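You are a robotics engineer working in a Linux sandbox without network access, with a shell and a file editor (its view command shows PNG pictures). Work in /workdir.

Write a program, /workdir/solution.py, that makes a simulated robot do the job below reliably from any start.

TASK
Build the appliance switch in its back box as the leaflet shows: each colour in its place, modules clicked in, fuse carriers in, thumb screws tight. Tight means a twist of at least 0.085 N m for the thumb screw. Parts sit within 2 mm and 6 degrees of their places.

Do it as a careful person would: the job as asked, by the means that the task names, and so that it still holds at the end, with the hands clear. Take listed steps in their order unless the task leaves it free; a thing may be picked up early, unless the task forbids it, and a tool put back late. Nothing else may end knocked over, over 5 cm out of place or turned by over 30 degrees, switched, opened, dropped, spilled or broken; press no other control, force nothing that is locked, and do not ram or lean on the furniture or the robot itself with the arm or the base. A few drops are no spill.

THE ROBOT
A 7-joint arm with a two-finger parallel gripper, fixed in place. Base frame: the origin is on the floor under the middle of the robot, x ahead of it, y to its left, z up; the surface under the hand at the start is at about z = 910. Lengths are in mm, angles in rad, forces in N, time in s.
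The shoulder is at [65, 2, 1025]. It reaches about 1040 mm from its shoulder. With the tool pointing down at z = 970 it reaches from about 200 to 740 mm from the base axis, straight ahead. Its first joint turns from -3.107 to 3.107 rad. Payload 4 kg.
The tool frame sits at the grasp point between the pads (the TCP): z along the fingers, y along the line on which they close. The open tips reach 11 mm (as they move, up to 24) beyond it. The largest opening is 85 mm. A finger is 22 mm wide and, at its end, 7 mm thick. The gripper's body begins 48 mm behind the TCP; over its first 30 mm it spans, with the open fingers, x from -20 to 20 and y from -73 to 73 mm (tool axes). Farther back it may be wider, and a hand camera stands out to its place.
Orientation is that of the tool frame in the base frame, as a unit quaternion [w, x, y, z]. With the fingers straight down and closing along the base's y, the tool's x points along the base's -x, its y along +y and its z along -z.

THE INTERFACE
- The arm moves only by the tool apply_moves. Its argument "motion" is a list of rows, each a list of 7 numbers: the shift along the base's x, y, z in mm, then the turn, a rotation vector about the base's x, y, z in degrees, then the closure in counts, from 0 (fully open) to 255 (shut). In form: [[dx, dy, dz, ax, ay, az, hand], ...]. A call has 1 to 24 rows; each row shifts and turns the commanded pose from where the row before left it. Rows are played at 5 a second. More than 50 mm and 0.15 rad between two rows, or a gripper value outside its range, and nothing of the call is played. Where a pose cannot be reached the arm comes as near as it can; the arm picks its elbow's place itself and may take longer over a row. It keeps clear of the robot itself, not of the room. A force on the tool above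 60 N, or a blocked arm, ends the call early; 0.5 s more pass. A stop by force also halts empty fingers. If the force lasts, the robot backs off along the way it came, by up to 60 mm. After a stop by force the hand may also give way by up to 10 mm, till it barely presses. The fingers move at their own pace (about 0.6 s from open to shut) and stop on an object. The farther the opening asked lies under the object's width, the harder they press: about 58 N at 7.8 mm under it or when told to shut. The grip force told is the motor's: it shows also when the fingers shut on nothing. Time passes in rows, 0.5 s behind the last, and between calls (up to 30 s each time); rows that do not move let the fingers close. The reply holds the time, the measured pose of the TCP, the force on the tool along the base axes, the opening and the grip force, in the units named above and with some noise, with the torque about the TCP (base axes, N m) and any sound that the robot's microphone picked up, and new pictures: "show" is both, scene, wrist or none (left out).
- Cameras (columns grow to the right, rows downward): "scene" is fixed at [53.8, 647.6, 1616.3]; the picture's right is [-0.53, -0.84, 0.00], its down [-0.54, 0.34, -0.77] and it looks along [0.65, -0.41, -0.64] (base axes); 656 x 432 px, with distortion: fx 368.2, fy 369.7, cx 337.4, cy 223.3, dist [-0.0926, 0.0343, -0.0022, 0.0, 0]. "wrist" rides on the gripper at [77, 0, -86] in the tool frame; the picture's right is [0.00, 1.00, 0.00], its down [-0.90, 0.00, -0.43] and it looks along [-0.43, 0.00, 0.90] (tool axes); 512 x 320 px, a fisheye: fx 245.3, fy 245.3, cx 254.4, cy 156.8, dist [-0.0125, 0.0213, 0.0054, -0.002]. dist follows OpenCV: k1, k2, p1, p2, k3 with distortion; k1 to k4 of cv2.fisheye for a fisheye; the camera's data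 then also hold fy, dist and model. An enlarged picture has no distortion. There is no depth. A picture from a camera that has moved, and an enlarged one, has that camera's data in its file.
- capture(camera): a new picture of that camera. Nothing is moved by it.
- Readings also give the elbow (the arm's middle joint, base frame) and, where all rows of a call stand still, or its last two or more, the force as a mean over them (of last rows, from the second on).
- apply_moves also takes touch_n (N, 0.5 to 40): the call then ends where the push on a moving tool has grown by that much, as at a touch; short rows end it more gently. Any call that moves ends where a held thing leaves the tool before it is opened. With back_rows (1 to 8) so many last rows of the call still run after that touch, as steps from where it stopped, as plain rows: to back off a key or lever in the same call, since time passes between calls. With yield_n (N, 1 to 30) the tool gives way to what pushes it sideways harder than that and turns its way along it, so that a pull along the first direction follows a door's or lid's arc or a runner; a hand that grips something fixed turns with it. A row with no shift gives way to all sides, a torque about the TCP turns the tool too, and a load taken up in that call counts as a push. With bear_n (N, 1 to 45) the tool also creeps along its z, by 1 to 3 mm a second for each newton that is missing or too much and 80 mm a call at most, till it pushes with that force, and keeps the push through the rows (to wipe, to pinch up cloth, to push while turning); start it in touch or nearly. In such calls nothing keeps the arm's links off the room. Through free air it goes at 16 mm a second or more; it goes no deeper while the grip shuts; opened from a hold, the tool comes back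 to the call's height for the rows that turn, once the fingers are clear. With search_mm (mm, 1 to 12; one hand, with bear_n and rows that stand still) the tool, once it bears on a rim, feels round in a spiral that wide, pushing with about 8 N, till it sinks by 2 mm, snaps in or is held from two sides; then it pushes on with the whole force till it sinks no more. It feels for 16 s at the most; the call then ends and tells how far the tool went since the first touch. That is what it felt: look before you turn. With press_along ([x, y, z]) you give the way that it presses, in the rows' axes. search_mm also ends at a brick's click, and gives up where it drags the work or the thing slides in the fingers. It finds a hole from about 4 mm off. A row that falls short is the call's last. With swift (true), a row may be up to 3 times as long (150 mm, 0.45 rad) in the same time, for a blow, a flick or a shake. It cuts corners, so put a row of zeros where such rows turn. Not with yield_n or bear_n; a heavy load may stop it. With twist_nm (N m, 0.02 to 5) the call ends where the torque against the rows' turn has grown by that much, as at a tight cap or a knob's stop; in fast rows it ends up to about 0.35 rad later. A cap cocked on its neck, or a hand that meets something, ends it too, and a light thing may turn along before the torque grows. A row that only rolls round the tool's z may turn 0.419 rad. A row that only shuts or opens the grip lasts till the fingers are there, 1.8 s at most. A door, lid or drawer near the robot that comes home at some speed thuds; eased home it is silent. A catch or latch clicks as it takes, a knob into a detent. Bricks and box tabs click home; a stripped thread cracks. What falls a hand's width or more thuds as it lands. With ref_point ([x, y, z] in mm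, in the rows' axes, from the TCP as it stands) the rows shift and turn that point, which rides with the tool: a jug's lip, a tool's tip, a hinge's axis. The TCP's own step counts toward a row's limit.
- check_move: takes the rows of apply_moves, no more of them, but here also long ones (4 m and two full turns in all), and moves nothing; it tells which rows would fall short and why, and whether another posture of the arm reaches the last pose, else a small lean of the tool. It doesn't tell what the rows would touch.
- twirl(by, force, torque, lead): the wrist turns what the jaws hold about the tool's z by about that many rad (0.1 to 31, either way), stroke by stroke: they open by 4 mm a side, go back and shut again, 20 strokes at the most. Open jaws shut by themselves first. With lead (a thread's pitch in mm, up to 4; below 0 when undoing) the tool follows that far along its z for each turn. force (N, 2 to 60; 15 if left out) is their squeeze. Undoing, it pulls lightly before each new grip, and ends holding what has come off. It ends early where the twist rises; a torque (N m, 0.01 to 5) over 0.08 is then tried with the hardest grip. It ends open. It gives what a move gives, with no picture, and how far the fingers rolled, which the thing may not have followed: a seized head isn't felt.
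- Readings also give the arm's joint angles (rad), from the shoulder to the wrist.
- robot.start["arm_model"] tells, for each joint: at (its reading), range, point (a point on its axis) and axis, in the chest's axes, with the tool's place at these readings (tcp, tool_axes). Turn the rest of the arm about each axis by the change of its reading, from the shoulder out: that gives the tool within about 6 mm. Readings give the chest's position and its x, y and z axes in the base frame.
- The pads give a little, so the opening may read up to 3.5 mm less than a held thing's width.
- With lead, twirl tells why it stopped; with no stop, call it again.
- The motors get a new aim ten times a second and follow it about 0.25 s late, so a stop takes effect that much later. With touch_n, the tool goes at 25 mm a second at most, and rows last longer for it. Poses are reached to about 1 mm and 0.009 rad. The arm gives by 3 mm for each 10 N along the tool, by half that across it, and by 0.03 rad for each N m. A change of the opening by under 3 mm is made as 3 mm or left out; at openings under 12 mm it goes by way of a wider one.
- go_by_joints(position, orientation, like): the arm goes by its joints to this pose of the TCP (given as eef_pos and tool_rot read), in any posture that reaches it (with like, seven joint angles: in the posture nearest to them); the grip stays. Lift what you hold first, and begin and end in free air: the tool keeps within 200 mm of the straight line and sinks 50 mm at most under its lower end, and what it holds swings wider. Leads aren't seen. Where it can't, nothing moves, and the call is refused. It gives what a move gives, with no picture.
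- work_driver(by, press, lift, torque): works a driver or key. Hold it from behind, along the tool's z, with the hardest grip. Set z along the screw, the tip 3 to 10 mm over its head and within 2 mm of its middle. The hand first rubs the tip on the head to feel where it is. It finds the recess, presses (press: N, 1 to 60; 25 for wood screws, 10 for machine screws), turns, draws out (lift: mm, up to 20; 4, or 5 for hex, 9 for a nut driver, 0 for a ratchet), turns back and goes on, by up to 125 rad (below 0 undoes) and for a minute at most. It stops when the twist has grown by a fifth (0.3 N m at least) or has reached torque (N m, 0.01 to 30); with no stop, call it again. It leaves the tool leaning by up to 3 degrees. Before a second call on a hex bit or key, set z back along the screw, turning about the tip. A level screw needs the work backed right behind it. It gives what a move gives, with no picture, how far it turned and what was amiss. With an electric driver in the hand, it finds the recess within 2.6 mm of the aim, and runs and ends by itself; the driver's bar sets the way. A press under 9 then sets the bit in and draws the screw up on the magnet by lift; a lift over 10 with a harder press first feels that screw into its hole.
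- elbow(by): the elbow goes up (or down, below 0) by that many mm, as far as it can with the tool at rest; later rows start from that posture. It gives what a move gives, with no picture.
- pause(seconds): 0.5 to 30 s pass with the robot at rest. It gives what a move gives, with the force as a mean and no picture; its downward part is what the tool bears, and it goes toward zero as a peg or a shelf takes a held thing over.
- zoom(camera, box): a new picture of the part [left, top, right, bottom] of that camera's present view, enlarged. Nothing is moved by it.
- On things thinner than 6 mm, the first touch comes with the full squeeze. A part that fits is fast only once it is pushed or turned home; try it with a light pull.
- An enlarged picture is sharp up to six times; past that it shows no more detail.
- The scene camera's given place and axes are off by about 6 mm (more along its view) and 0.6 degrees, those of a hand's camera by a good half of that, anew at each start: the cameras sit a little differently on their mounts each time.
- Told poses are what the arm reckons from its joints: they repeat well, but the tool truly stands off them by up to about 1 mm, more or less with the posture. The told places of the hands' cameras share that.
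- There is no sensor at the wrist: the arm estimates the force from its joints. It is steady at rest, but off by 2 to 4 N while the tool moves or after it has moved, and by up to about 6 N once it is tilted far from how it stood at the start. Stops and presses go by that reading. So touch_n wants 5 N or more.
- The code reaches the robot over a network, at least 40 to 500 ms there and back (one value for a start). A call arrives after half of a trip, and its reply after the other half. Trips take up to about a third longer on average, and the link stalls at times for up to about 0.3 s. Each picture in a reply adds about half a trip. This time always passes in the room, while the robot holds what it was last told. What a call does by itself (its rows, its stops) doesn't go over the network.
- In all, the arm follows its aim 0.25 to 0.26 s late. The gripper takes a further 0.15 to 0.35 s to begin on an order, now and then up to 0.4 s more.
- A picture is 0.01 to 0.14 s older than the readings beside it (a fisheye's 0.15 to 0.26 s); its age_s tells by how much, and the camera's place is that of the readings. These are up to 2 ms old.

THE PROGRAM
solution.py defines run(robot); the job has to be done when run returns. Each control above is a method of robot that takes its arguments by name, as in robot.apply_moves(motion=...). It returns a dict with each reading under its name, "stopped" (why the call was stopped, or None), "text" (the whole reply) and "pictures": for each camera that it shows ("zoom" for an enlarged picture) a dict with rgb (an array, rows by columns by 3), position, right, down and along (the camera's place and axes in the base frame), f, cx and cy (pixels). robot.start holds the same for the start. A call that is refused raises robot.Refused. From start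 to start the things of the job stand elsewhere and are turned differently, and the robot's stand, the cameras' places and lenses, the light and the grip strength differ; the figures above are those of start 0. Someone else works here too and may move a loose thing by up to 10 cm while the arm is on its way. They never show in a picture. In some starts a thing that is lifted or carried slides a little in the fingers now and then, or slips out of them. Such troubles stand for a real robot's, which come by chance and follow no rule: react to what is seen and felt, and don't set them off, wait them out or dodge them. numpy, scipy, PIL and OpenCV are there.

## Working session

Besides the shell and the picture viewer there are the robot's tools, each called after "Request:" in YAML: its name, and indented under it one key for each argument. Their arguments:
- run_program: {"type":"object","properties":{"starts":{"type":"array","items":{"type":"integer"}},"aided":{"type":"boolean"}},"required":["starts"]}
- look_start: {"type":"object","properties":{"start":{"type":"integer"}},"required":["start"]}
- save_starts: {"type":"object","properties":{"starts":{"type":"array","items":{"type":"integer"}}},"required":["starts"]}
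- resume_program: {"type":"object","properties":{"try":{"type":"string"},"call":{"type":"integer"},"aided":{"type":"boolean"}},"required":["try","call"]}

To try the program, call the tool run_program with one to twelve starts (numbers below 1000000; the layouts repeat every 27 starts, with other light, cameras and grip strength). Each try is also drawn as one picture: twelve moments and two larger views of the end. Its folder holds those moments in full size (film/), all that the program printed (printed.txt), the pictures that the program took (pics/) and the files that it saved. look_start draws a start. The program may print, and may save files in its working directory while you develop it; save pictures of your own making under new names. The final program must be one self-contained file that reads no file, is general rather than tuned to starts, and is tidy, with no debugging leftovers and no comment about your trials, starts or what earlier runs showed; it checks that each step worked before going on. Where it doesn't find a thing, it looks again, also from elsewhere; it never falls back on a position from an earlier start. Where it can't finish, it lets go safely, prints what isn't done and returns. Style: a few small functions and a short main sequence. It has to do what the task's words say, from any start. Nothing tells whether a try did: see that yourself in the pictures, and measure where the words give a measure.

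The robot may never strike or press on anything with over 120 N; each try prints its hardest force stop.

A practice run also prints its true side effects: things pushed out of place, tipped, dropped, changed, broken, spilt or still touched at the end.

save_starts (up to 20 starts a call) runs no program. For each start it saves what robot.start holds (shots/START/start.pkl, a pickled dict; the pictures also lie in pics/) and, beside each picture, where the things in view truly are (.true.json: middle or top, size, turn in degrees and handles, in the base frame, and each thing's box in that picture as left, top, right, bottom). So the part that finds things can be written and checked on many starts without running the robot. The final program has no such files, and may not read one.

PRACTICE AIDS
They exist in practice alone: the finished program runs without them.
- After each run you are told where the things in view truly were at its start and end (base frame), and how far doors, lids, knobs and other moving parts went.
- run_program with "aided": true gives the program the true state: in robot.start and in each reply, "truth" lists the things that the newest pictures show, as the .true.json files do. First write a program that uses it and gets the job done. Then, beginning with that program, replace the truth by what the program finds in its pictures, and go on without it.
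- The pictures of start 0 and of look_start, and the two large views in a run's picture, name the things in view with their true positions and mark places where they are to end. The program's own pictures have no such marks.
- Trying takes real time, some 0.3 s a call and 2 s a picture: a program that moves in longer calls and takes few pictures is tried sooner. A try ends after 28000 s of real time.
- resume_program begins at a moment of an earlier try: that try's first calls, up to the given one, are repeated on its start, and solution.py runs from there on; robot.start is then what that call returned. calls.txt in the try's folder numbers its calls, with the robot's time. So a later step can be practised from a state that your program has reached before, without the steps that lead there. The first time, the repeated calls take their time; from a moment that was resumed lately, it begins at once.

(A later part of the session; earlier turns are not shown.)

View /workdir/v/a.png

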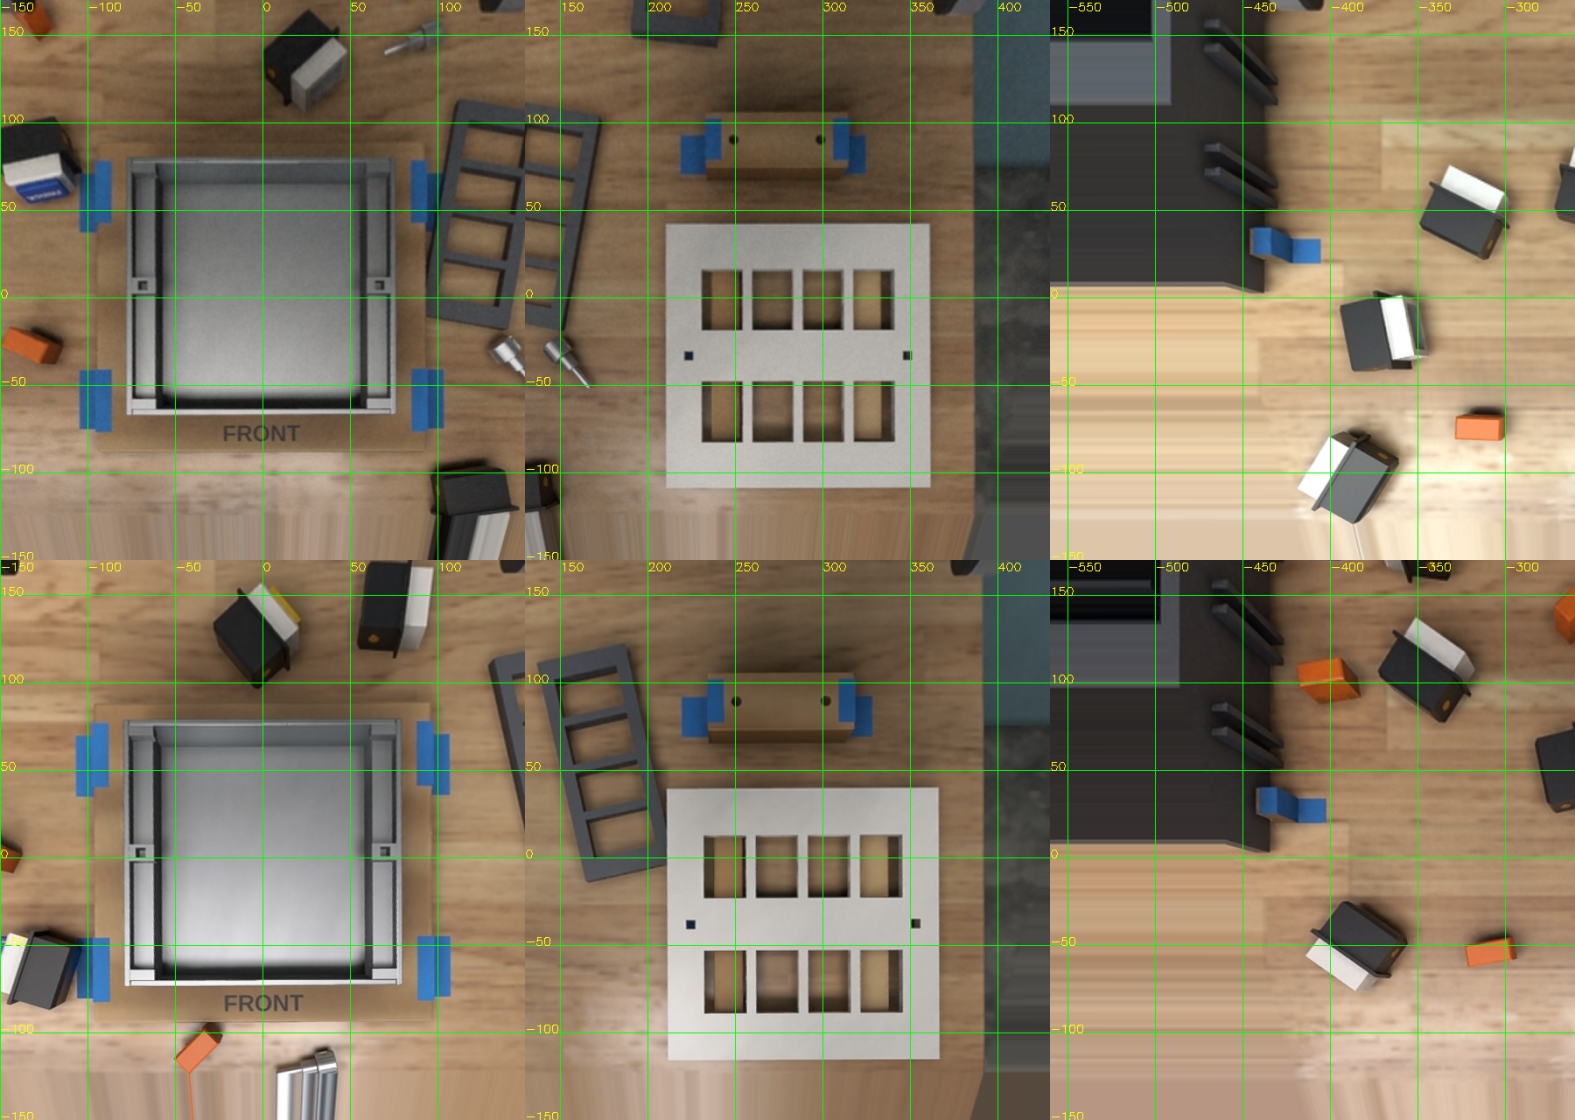

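```bash
cd /workdir; ls; ls src old runs; cat src/a_geom.py
```

```text
kin.py
lib0.py
lib1.py
log.txt
m1.pkl
m1.py
m2.pkl
m2.py
m3.pkl
m3.py
m4.py
meas.py
old
pics
runs
sheet.py
shots
solution.py
src
start0
v
vis.py
old:
a_geom0.py
b_arm0.py
z_exp.py
z_head.py

runs:
002_start1
003_start0
004_start0
005_start0
006_start1
006_start10
006_start3
006_start5
006_start7
006_start8
007_start0
008_start0
009_start0
010_start0
011_start0
012_start0
013_start0
014_start0

src:
a_geom.py
b_shapes.py
c_vision.py
"""Builds the appliance switch in its back box, guided by the wrist camera.

Lengths are in mm, turns in degrees, joint angles in rad. A pose is a 4 x 4 matrix, and so is a
cuboid: it maps the cube from -1 to 1. The bench frame lies on the work top under the middle of
the back box, with x to the right and y to the back as seen from the FRONT label.
"""
from dataclasses import dataclass, replace
from functools import lru_cache
from itertools import islice, product

import cv2
import numpy as np
from numpy.linalg import inv, norm
from scipy.spatial.transform import Rotation

X, Y, Z = np.eye(3)
SAME = np.eye(4)
NOTHING = np.zeros((0, 4, 4))


class Trouble(Exception):
    """A step did not work as planned."""


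# ---------------------------------------------------------------- geometry

def pose(rotation, position=(0, 0, 0)):
    T = np.eye(4)
    T[:3, :3], T[:3, 3] = rotation, position
    return T


def shift(*by):
    return pose(np.eye(3), np.ravel(by))


def turn(axis, degrees=1.0):
    return pose(cv2.Rodrigues(np.radians(np.asarray(axis, float) * degrees))[0])


def twist(x):
    """The pose of a shift x[:3] and a rotation vector x[3:]."""
    return pose(turn(x[3:])[:3, :3], x[:3])


def untwist(T):
    return np.r_[T[:3, 3], Rotation.from_matrix(T[:3, :3]).as_rotvec(degrees=True)]


def apart(A, B):
    """The distance and the angle between two poses."""
    d = untwist(inv(A) @ B)
    return norm(d[:3]), norm(d[3:])


def carry(T, points):
    return np.asarray(points, float) @ T[:3, :3].T + T[:3, 3]


def unit(v):
    return v / (norm(v, axis=-1, keepdims=True) + 1e-12)


def aimed(position, z, y):
    return pose(np.array([np.cross(y, z), y, z]).T, position)


def heading(v):
    return np.degrees(np.arctan2(v[1], v[0]))


def raised(T, by):
    return shift(0, 0, by) @ T


def backed(T, by):
    return T @ shift(0, 0, -by)


def line(start, goal, step=45):
    d = untwist(inv(start) @ goal)
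    n = int(max(norm(d[:3]) / step, norm(d[3:]) / 8)) + 1
    return [start @ twist(d * k / n) for k in range(1, n + 1)]


def cuboid(*spans):
    low, high = np.sort(np.array(spans, float)).T
    return pose(np.diag(high - low) / 2, (high + low) / 2)


def lowest(cuboids):
    return (cuboids[..., 2, 3] - abs(cuboids[..., 2, :3]).sum(-1)).min(-1)


def gap(A, B, enough=30):
    """The least distance between two sets of cuboids, by their separating axes."""
    reach = abs(A[:, None, :3, :3]).sum(-1) + abs(B[:, :3, :3]).sum(-1)
    i, j = np.nonzero((abs(A[:, None, :3, 3] - B[:, :3, 3]) - reach).max(-1) < enough)
    if not len(i):
        return enough
    a, b = A[i, :3, :3].swapaxes(1, 2), B[j, :3, :3].swapaxes(1, 2)
    axes = unit(np.hstack([a, b, np.cross(a[:, :, None], b[:, None]).reshape(-1, 9, 3)]))
    spans = abs(axes @ np.dstack([(A[i] - B[j])[:, :3, 3:], A[i, :3, :3], B[j, :3, :3]]))
    return min(enough, (spans[..., 0] - spans[..., 1:].sum(-1)).max(1).min())


def hidden(cuboids, eye, points):
    """Which points lie behind one of the cuboids as seen from eye."""
    rays = points.reshape(-1, 3) - eye
    behind, low, high = np.zeros(len(rays), bool), np.minimum(rays.min(0), 0), np.maximum(rays.max(0), 0)
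    for C in cuboids:
        if (abs(C[:3, 3] - eye - (low + high) / 2) < abs(C[:3, :3]).sum(1) + (high - low) / 2).all():
            U = inv(C)
            slope, start = U[:3, :3] @ rays.T + 1e-12, carry(U, eye)[:, None]
            middle, half = -start / slope, 1 / abs(slope)
            behind |= (middle - half).max(0).clip(0) < (middle + half).min(0).clip(None, 1)
    return behind.reshape(points.shape[:-1])
```

```bash
cd /workdir; cat src/b_shapes.py; cat src/c_vision.py
```

```text
# ---------------------------------------------------------------- shapes

ANY, DARK, LIGHT, METAL, ORANGE, RED, YELLOW, GREEN, BLUE = range(-1, 8)


class Solid:
    """A convex prism or frustum between two rings of corners."""

    def __init__(self, low, high, paint):
        n, corners = len(low), np.vstack([low, high])
        i, j = np.arange(n), np.roll(np.arange(n), -1)
        self.paint, self.cuboid = paint, cuboid(*zip(corners.min(0), corners.max(0)))
        self.normals = unit(np.vstack([np.cross(low[j] - low, high - low), -Z, Z]))
        self.offsets = (self.normals * np.vstack([low, low[0], high[0]])).sum(1)
        self.edges = corners[np.c_[np.r_[i, i + n, j], np.r_[j, j + n, j + n]]]
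        self.faces = np.c_[np.r_[i, i, i], np.r_[[n] * n, [n + 1] * n, j]]
        self.sharp = self.normals[self.faces].prod(1).sum(1) < 0.8

    def depth(self, eye, rays):
        """At which multiple of each ray it enters the solid."""
        slope = self.normals @ rays.T + 1e-9
        t = (self.offsets - 0.02 - self.normals @ eye)[:, None] / slope
        enter, leave = np.where(slope < 0, t, 0).max(0), np.where(slope > 0, t, np.inf).min(0)
        return np.where(enter < leave, enter, np.inf)


class Shape:
    def __init__(self, *solids):
        self.solids, self.cuboids = solids, np.array([s.cuboid for s in solids])
        corners = np.vstack([s.edges[:, 0] for s in solids])
        self.middle, self.radius = (corners.min(0) + corners.max(0)) / 2, norm(np.ptp(corners, axis=0)) / 2
        self.corners, self.paints = corners, sorted({s.paint for s in solids} - {ANY})

    def cast(self, eye, rays):
        """The index of the first solid on each ray, or -1, and how deep it lies."""
        depths = np.array([s.depth(eye, rays) for s in self.solids])
        return np.where(np.isfinite(depths).any(0), depths.argmin(0), -1), depths.min(0)

    def outline(self, eye):
        """Points on the edges that are seen from eye, and the edges' directions."""
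        edges = []
        for s in self.solids:
            facing = (s.normals @ eye > s.offsets)[s.faces].sum(1)
            edges += list(s.edges[(facing == 1) | (facing == 2) & s.sharp])
        start, span = np.array(edges)[:, 0], np.diff(edges, axis=1)[:, 0]
        counts = (norm(span, axis=1) / (0.8 + self.radius / 40)).round().astype(int)
        k, t = np.repeat(np.arange(len(edges)), counts), np.hstack([(np.arange(n) + 0.5) / n for n in counts if n])
        points = start[k] + t[:, None] * span[k]
        seen = self.cast(eye, points - eye)[1] > 1
        return points[seen], unit(span[k])[seen]


def block(x, y, z, paint, at=(0, 0), taper=0):
    ring = np.array([[-1, -1], [1, -1], [1, 1], [-1, 1]]) / 2
    sizes = np.array([x, y]) - 2 * np.array([[max(-taper, 0)], [max(taper, 0)]])
    return Solid(*(np.c_[ring * size + at, [height] * 4] for size, height in zip(sizes, z)), paint)


def rod(diameters, z):
    ring = np.array([turn(Z, angle)[:2, 0] for angle in range(0, 360, 30)]) * 0.505
    return Solid(*(np.c_[ring * d, [height] * 12] for d, height in zip(diameters, z)), METAL)


def ladder(length, width, window, z, paint, y=0):
    """A slab with a row of four windows."""
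    rail, end, inner = (width - window[1]) / 2, (length - 84 - window[0]) / 2, (z[0] + 0.05, z[1] - 0.05)
    return ([block(length, rail, z, paint, (0, y + s * (width - rail) / 2)) for s in (-1, 1)]
            + [block(28 - window[0], window[1] + 1, inner, paint, (x, y)) for x in (-28, 0, 28)]
            + [block(end, window[1] + 1, inner, paint, (s * (length - end) / 2, y)) for s in (-1, 1)])


def collar(outer, inner, z, paint, at=(0, 0)):
    """A block with an upright hole through it."""
    x, y = np.subtract(outer, inner) / 2
    return ([block(x, outer[1], z, paint, (at[0] + s * (outer[0] - x) / 2, at[1])) for s in (-1, 1)]
            + [block(inner[0] + 0.5, y, (z[0], z[1] - 0.05), paint, (at[0], at[1] + s * (outer[1] - y) / 2))
               for s in (-1, 1)])


SCREW_X, ROW_Y, COLUMNS_X = 60.3, 31, (-42, -14, 14, 42)
MODULE_BASE = (block(22, 36, (-22, -20), DARK, taper=-2), block(22, 36, (-20, 0), DARK), block(26, 42, (0, 2), DARK))
SWITCH = Shape(*MODULE_BASE, block(21, 32, (2, 12.5), LIGHT), block(21, 32, (12.5, 14), LIGHT, taper=1.5),
               block(16, 25, (14, 17.5), ANY))
FUSE = Shape(*MODULE_BASE, *collar((21, 32), (13, 25), (2, 14), LIGHT))
FRAME = Shape(*ladder(130.4, 52.6, (23, 37), (0, 8), DARK))
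CARRIER = Shape(block(12, 24, (0, 23), ORANGE), block(12, 24, (23, 24), ORANGE, taper=1),
                *(block(12.2, 4.4, (0.1, 5), YELLOW, (0, y)) for y in (-8, 8)))
SCREW = Shape(rod((2, 3.5), (0, 1.2)), rod((3.5, 3.5), (1.2, 15)), rod((8, 8), (15, 23)), rod((14, 14), (23, 35)))
PLATE = Shape(*(s for y in (-ROW_Y, ROW_Y) for s in ladder(146, 35, (22.6, 33.6), (0, 8), LIGHT, y)[2:]),
              *(block(146, 25.2, (0, 8), LIGHT, (0, y)) for y in (-60.4, 60.4)),
              block(2 * SCREW_X - 5, 28.4, (0, 8), LIGHT),
              *(block(10.2, 28.4, (0, 8), LIGHT, (x, 0)) for x in (-67.9, 67.9)),
              *(block(6, 11.7, (0, 7.95), LIGHT, (x * SCREW_X, y)) for x in (-1, 1) for y in (-8.35, 8.35)))
BOX = Shape(*collar((136.8, 131.8), (131.6, 126.6), (20, 50), METAL), block(131.6, 126.6, (20, 22), METAL),
            *(block(11, 126.6, (22, 42), METAL, (x * SCREW_X, 0)) for x in (-1, 1)),
            *(block(11, 5.5, (42, 49.9), METAL, (x * SCREW_X, y)) for x in (-1, 1) for y in (-60.55, 60.55)),
            *(s for x in (-1, 1) for s in collar((11, 8), (5, 5), (42, 49.9), METAL, (x * SCREW_X, 0))))


# ---------------------------------------------------------------- vision

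def ramp(value, zero, one):
    return np.clip((value - zero) / (one - zero), 0, 1)


def blur(image, sigma):
    return cv2.GaussianBlur(image, (0, 0), sigma)


def camera_pose(picture):
    axes = np.array([picture["right"], picture["down"], picture["along"]]).T
    return pose(Rotation.from_matrix(axes).as_matrix(), picture["position"])


def paint_maps(rgb):
    """For each pixel, how much it looks like each paint. Brightness counts against the wood's."""
    hue, saturation, value = cv2.split(cv2.cvtColor(rgb, cv2.COLOR_RGB2HSV))
    wood = (abs(hue - 31) < 9) & (abs(saturation - 0.38) < 0.14)
    value = value / (np.percentile(value[wood], 60) if wood.mean() > 0.05 else 0.6)
    saturation = saturation * value / (value + 0.08)
    grey = np.maximum(ramp(saturation, 0.22, 0.12), ramp(abs(hue - 220), 60, 40) * ramp(saturation, 0.36, 0.28))
    light = grey * ramp(value, 0.55, 0.85)
    metal = grey * np.maximum(ramp(blur(light, 16), 0.55, 0.3), ramp(value, 1.15, 0.95))
    colours = [ramp(abs((hue - middle + 180) % 360 - 180), width + 3, width - 3) * ramp(saturation, least, least + 0.1)
               for middle, width, least in ((21, 10, 0.46), (0, 12, 0.3), (50, 13, 0.45), (135, 40, 0.2), (220, 25, 0.36))]
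    return np.dstack([grey * ramp(value, 1.0, 0.75), light, metal, *colours]).astype(np.float32)


def edge_field(image, faint):
    """The edges of an image as unit vectors at twice their angle, so that both senses agree."""
    gx, gy = (np.atleast_3d(cv2.Sobel(image, -1, *order, scale=1 / 8)) for order in ((1, 0), (0, 1)))
    xx, yy, xy = (gx * gx).sum(-1), (gy * gy).sum(-1), (gx * gy).sum(-1)
    return np.dstack([xx - yy, 2 * xy]) / (xx + yy + faint ** 2)[..., None]


class View:
    """An enlarged picture, with its camera's pose and the cuboids of the hand that is in it."""

    def __init__(self, picture, mount=SAME, hand=NOTHING):
        self.T, self.hand = camera_pose(picture) @ mount, hand
        self.eye, self.f, self.centre = self.T[:3, 3], picture["f"], np.array([picture["cx"], picture["cy"]])
        rgb = blur(picture["rgb"].astype(np.float32) / 255, 0.7)
        self.tones, self.paints, self.size = np.sqrt(rgb + 0.02), paint_maps(rgb), np.array(rgb.shape[1::-1])

    def project(self, points):
        v = (points - self.eye) @ self.T[:3, :3]
        return v[..., :2] / np.maximum(v[..., 2:], 1) * self.f + self.centre

    def sees(self, points, covers=NOTHING):
        inside = (abs(self.project(points) - self.size / 2) < self.size / 2 - 3).all(-1)
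        return inside & ~hidden(np.vstack([self.hand, covers]), self.eye, points)

    def onto(self, points, height):
        """Where the lines of sight through these points cross a level."""
        return self.eye + (points - self.eye) * (height - self.eye[2]) / (points[..., 2:] - self.eye[2])

    def sample(self, image, points):
        pixels = self.project(points).astype(np.float32)
        return np.dstack([cv2.remap(layer, pixels, None, cv2.INTER_LINEAR, borderMode=cv2.BORDER_REPLICATE)
                          for layer in cv2.split(image)])

    def ground(self, middle, cells, cell, covers=NOTHING):
        """A level grid of points, and at each the paints, whether it is seen, and the edge field."""
        k = np.arange(-cells, cells + 1) * cell
        grid = middle + k[None, :, None] * X + k[:, None, None] * Y
        seen = self.sees(grid, covers).astype(np.float32)
        smooth = max(0.3, 0.45 * cell * self.f / norm(middle - self.eye))
        paints, tones = self.sample(blur(self.paints, smooth), grid), self.sample(blur(self.tones, smooth), grid)
        edges = edge_field(tones, 0.03) * cv2.erode(seen, np.ones((3, 3)))[..., None]
        return grid, np.dstack([paints * seen[..., None], seen, edges])


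def search(view, shape, poses, radius, cell, covers=NOTHING):
    """Slides each pose of the shape over its level. Gives (score, match, pose), the best first."""
    middles = [carry(T, shape.middle) for T in poses]
    middle = np.mean(middles, 0)
    extent = max(abs(view.onto(carry(T, shape.corners), middle[2]) - middle).max() for T in poses)
    inner, slack = int(extent / cell) + 3, int(radius / cell) + 1
    grid, features = view.ground(middle, inner + slack, cell, covers)
    layers = cv2.split(features[..., shape.paints + [-3, -2, -1]])
    rays = (grid[slack:-slack, slack:-slack] - view.eye).reshape(-1, 3)
    paint_of, results = np.array([s.paint for s in shape.solids] + [ANY - 1]), []
    offsets = grid[inner:-inner, inner:-inner] - middle
    for T, own_middle in zip(poses, middles):
        paint = paint_of[shape.cast(carry(inv(T), view.eye), rays @ T[:3, :3])[0]].reshape(2 * inner + 1, -1)
        masks = np.dstack([paint == p for p in shape.paints]).astype(np.float32)
        ring = cv2.dilate(np.float32(paint >= ANY), np.ones((5, 5))) * (paint < ANY)
        edges = edge_field(masks, 0.2) * 1.2
        template = np.dstack([2 * masks - 0.5 * ring[..., None], -masks.sum(-1), edges]).astype(np.float32)
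        scores = sum(cv2.matchTemplate(*pair, cv2.TM_CCORR) for pair in zip(layers, cv2.split(template)))
        best = np.unravel_index(scores.argmax(), scores.shape)
        moved = view.onto(view.onto(own_middle, middle[2]) + offsets[best], own_middle[2]) - own_middle
        results.append((scores[best] * cell ** 2, scores[best] / (masks.sum() + norm(edges, axis=-1).sum() + 1),
                        shift(moved) @ T))
    return sorted(results, key=lambda result: -result[0])


def edge_marks(view, shape, T, reach, covers):
    """Pairs the shape's visible edge points with picture edges up to reach mm from them."""
    points, directions = shape.outline(carry(inv(T), view.eye))
    seen = view.sees(carry(T, points), covers)
    if seen.sum() < 5:
        raise Trouble("it is out of sight")
    points, directions = points[seen], directions[seen]
    scale = view.f / ((carry(T, shape.middle) - view.eye) @ view.T[:3, 2])
    pixels = view.project(carry(T, points))
    along = unit(view.project(carry(T, points + 0.1 * directions)) - pixels)
    across, span = along[:, ::-1] * [-1, 1], max(reach * scale, 1.5)
    k = np.arange(-int(span) - 3, int(span) + 4)
    probes = pixels[:, None, None] + k[:, None, None] * across[:, None, None] + np.arange(-3, 4, 1.5)[:, None] * along[:, None, None]
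    profiles = cv2.remap(view.tones, probes.reshape(len(points), -1, 2).astype(np.float32), None, cv2.INTER_LINEAR,
                         borderMode=cv2.BORDER_REPLICATE).reshape(len(points), len(k), 5, 3).mean(2)
    slopes = norm(profiles[:, 2:] - profiles[:, :-2], axis=2) / 2
    before, here, after = slopes[:, :-2], slopes[:, 1:-1], slopes[:, 2:]
    merit = ((here >= before) & (here > after)) * np.sqrt(np.minimum(here, 0.06)) * np.exp(-(k[2:-2] / span) ** 2)
    best = np.arange(len(points)), merit.argmax(1)
    before, here, after = before[best], here[best], after[best]
    offset = k[2:-2][best[1]] + np.clip((before - after) / (2 * (before - 2 * here + after) - 1e-9), -0.5, 0.5)
    return points, pixels + offset[:, None] * across, across / scale, ramp(here, 0.005, 0.02) * (merit[best] > 0)


def fit(sights, sigma, reaches=(2.5, 1.5, 0.8, 0.6)):
    """Finds the x, of about the size sigma, that lays the shapes' edges on the pictures' edges.

    A sight is (view, shape, place, covers), where place(x) is the shape's pose.
    Gives x and the share of the edges that the pictures bear out."""
    def misses(x):
        return np.hstack([((view.project(carry(place(x * sigma), points)) - pixels) * across).sum(1)
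                          for (view, _, place, _), (points, pixels, across, _) in zip(sights, marks)])

    x, steps = np.zeros(len(sigma)), np.eye(len(sigma))
    for reach in reaches:
        marks = [edge_marks(view, shape, place(x * sigma), reach, covers) for view, shape, place, covers in sights]
        strength, miss = np.hstack([m[3] for m in marks]), misses(x)
        J = np.array([misses(x + 0.01 * step) - miss for step in steps]).T * 100
        for _ in range(5):
            weighted = J.T * (4 * strength / (1 + (miss / (0.35 * reach)) ** 2))
            step = np.linalg.solve(weighted @ J + steps, weighted @ miss + x)
            x, miss = x - step, miss - J @ step
    return x * sigma, np.mean(strength * ramp(abs(miss), 0.6, 0.3))


def refine(views, shape, T, sigma, covers=NOTHING, axes=SAME, **options):
    """The pose fitted to the pictures, free by sigma along and about the axes, and its support."""
    pivot = pose(axes[:3, :3], carry(T, shape.middle))
    rest = inv(pivot) @ T
    x, support = fit([(view, shape, lambda x: pivot @ twist(x) @ rest, covers) for view in views],
                     np.array(sigma, float), **options)
    return pivot @ twist(x) @ rest, support
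```

```bash
cd /workdir; cat old/b_arm0.py; cat old/z_head.py; cat old/z_exp.py; cat /tmp/stat.py | head -60; cat sheet.py
```

```text
# ---------------------------------------------------------------- the arm

SHOULDER, UPPER_ARM, FOREARM, HAND = np.array([60, 0, 1025.]), 420.7, 314.3, 309.5
JOINT_LOW = np.array([-2.2, -0.6, -1, 0.25, -2.0, 0.35, -2.85])
JOINT_HIGH = np.array([2.2, 1.6, 1, 2.42, 2.0, 1.99, 2.85])
CAMERA = aimed([77, 0, -86], [-0.4311, 0, 0.9023], [-0.9023, 0, -0.4311])


def joints_for(T):
    """Joint angles with the elbow upright, for one tool pose or a stack of them."""
    d = T[..., :3, 3] - HAND * T[..., :3, 2] - SHOULDER
    bend = np.arccos(np.clip(((d * d).sum(-1) - UPPER_ARM ** 2 - FOREARM ** 2) / (2 * UPPER_ARM * FOREARM), -1, 1))
    pan = np.arctan2(d[..., 1], d[..., 0])
    lean = np.arctan2(np.hypot(d[..., 0], d[..., 1]), d[..., 2]) - np.arctan2(
        FOREARM * np.sin(bend), UPPER_ARM + FOREARM * np.cos(bend))
    forearm = Rotation.from_euler("ZY", np.stack([pan, lean + bend], -1)).as_matrix()
    M = np.swapaxes(forearm, -1, -2) @ (T[..., :3, :3] * [-1, -1, 1])
    return np.stack([pan, lean, 0 * pan, bend, -np.arctan2(M[..., 1, 2], M[..., 0, 2]),
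                     np.arccos(np.clip(M[..., 2, 2], -1, 1)), -np.arctan2(M[..., 2, 1], -M[..., 2, 0])], -1)


def pose_for(q):
    q = np.degrees(q)
    return (shift(SHOULDER) @ turn(Z, q[0]) @ turn(Y, q[1]) @ shift(UPPER_ARM * Z) @ turn(Y, q[3])
            @ shift(FOREARM * Z) @ turn(Z, -q[4]) @ turn(Y, q[5]) @ turn(Z, 180 - q[6]) @ shift(HAND * Z))


def leeway(T):
    """How far (rad) the arm stays inside its working range at these tool poses."""
    q = joints_for(T)
    return np.minimum(q - JOINT_LOW, JOINT_HIGH - q).min(-1)


def tip_reach(opening):
    """How far the finger tips stand beyond the TCP."""
    return min(24.0, np.sqrt(57.15 ** 2 - (opening / 2 - 4.9) ** 2) - 32.2)


class Arm:
    def __init__(self, robot):
        self.robot = robot
        self.read(robot.start)
        self.asked = self.opening

    def read(self, reply):
        self.reply, self.opening = reply, reply["opening"]
        self.T = pose(Rotation.from_quat(np.roll(reply["tool_rot"], -1)).as_matrix(), reply["eef_pos"])
        return reply

    def play(self, poses, **options):
        """Goes through the poses, one a row."""
        rows, last = [], self.T
        for T in poses:
            rows.append([*(T[:3, 3] - last[:3, 3]), *untwist(T @ inv(last))[3:], round(255 - 3 * self.asked)])
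            last = T
        for i in range(0, len(rows), 24):
            self.read(self.robot.apply_moves(motion=np.clip(rows[i:i + 24], -255, 255).tolist(), **options))
            if self.reply["stopped"]:
                break
        return self.reply

    def go(self, goal, step=40, **options):
        return self.play(line(self.T, goal, step), **options)

    def grip(self, opening):
        self.asked = min(max(opening, 0), 85)
        self.play([self.T])
        return self.opening

    def swing(self, goal):
        self.read(self.robot.go_by_joints(
            position=goal[:3, 3].tolist(), like=joints_for(goal).tolist(),
            orientation=np.roll(Rotation.from_matrix(goal[:3, :3]).as_quat(), 1).tolist()))

    def travel(self, goal):
        a, b = joints_for(self.T), joints_for(goal)
        for n in range(1, 200):
            P = [pose_for(a + (b - a) * k / n) for k in range(n + 1)]
            for k, T in enumerate(P):
                T[:3, 3] = self.T[:3, 3] + (goal[:3, 3] - self.T[:3, 3]) * k / n
            d = np.array([untwist(inv(A) @ B) for A, B in zip(P, P[1:])])
            if norm(d[:, :3], axis=1).max() < 48 and norm(d[:, 3:], axis=1).max() < 8.3:
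                return self.play(P[1:])


def line(start, goal, step=40):
    d = untwist(inv(start) @ goal)
    n = int(max(norm(d[:3]) / step, norm(d[3:]) / 8)) + 1
    return [start @ twist(d * k / n) for k in range(1, n + 1)]


LOG=open('log.txt','w')
def L(*a): print(*a,file=LOG,flush=True)
np.set_printoptions(precision=2,suppress=True,linewidth=200)
def extra(r):
    known=('t:','eef_pos','tool_rot','wrist_force','moment','opening','grip_force','joint','elbow','chest','mean force','stopped in')
    return ' | '.join(l for l in r['text'].split('\n') if not l.startswith(known))
def st(a,name,goal=None):
    r=a.reply
    L(name,'t',r['t'],r['eef_pos'],'F',r['wrist_force'],r.get('mean force',''),'op',r['opening'],r['grip_force'],'' if goal is None else untwist(inv(goal)@a.T),'STOP' if r['stopped'] else '',extra(r))
def zoom(a,P,half=60):
    v=carry(inv(a.T@CAMERA),P); r=np.hypot(v[0],v[1]); u=np.array([254.4,156.8])+245.3*np.arctan2(r,v[2])*v[:2]/max(r,1e-9)
    u=np.clip(u,half,[512-half,320-half]).astype(int)
    return a.robot.zoom(camera='wrist',box=[int(u[0]-half),int(u[1]-half),int(u[0]+half),int(u[1]+half)])
def tr(r,name): return [(t['centre'],t['yaw'],t['tilt']) for t in r['truth'] if name in t['name']]
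def settle(a,G):
    for k in range(4):
        e=G[:3,3]-a.T[:3,3]
        if norm(e[:2])<.3: break
        a.go(a.T@twist(.7*untwist(inv(a.T)@G)))
def run(robot):
    a=Arm(robot); B=shift(478.3,100.0,910)@turn(Z,-90); G=a.T
    for tq in (0.05,0.07,0.085,0.085,0.1,0.12,0.12,0.15,0.2,0.25,0.3,0.4,0.6):
        a.read(robot.twirl(by=1.5,force=15,torque=tq,lead=0.8)); x=extra(a.reply); m=a.reply['moment']; r=robot.zoom(camera='wrist',box=[200,100,300,200]); L(tq,a.reply['t'],tr(r,'screw'),m,x)
import pickle,sys
sys.path.insert(0,'/workdir')
exec(open('/workdir/src/a_geom.py').read()+open('/workdir/src/b_shapes.py').read())
from vis import View
np.set_printoptions(precision=2,suppress=True,linewidth=200)
def tpose(t):
    n=t['name']; c=np.array(t['centre']); R=turn(Z,t['yaw'])
    if 'module' in n: sh=FUSE if 'fuse' in n else SWITCH; R=R@turn(Y,-t['tilt'])
    elif 'screw' in n: sh=SCREW; R=R@turn(X,t['tilt'])
    else: sh={'grid frame':FRAME,'fuse carrier':CARRIER,'face plate':PLATE}[n]
    return sh,shift(c)@R@shift(-sh.middle)
if __name__=='__main__':
  S={}
  for s in (1,3,5,7,8,10):
    for d in pickle.load(open(f'/workdir/runs/006_start{s}/log.pkl','rb')):
        if d['name'][0]!='z': continue
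        v=View(d['pic']); hsv=cv2.cvtColor(cv2.GaussianBlur(v.rgb,(0,0),.8).astype(np.float32)/255,cv2.COLOR_RGB2HSV)
        w=(hsv[...,0]>15)&(hsv[...,0]<45)&(hsv[...,1]>.2)&(hsv[...,1]<.6); med=np.median(hsv[w],0); print(s,d['name'],med,np.percentile(hsv[w][:,2],[5,95]))
        hsv[...,2]/=med[2]
        S.setdefault('wood',[]).append(hsv[w][::50])
        for t in d['truth']:
            sh,T=tpose(t); c=v.project(t['centre'])
            if not(30<c[0]<480 and 30<c[1]<370): continue
            u=np.stack(np.meshgrid(np.arange(512),np.arange(380)),-1); r=int(sh.radius*2.2); u=u[max(int(c[1])-r,0):int(c[1])+r,max(int(c[0])-r,0):int(c[0])+r]
            k=sh.cast(carry(inv(T),v.eye),v.ray(u.reshape(-1,2))@T[:3,:3])[0].reshape(u.shape[:2]); P=np.array([x.paint for x in sh.solids]+[-9])[k]
            for p in set(P.ravel())-{-9}:
                m=cv2.erode((P==p).astype(np.uint8),np.ones((5,5) if p!=ANY else (3,3)))>0
                nm=t['name'] if p==ANY else t['name'].split()[-1]+str(p)
                S.setdefault(nm,[]).append(hsv[u[m][:,1],u[m][:,0]])
  for k,L in S.items():
    A=np.vstack(L)
    if len(A): A[:,0]=(A[:,0]+30)%360-30; print(k,len(A),*np.percentile(A,[3,15,50,85,97],axis=0).T)
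import sys,glob,cv2,numpy as np
def sheet(files,out,cols=3,size=512):
    ims=[]
    for f in files:
        im=cv2.imread(f) if isinstance(f,str) else f
        s=size/max(im.shape[:2]); 
        if s!=1: im=cv2.resize(im,None,fx=s,fy=s,interpolation=cv2.INTER_AREA if s<1 else cv2.INTER_CUBIC)
        if isinstance(f,str): cv2.putText(im,f.split('/')[-1][:-4],(3,14),0,0.5,(0,255,255),1)
        ims.append(im)
    H=max(i.shape[0] for i in ims); W=max(i.shape[1] for i in ims)
    rows=(len(ims)+cols-1)//cols
    o=np.zeros((rows*H,min(cols,len(ims))*W,3),np.uint8)
    for k,i in enumerate(ims): o[k//cols*H:k//cols*H+i.shape[0],k%cols*W:k%cols*W+i.shape[1]]=i
    cv2.imwrite(out,o)
if __name__=='__main__':
    sheet(sys.argv[4:],sys.argv[1],int(sys.argv[2]),int(sys.argv[3]))
```

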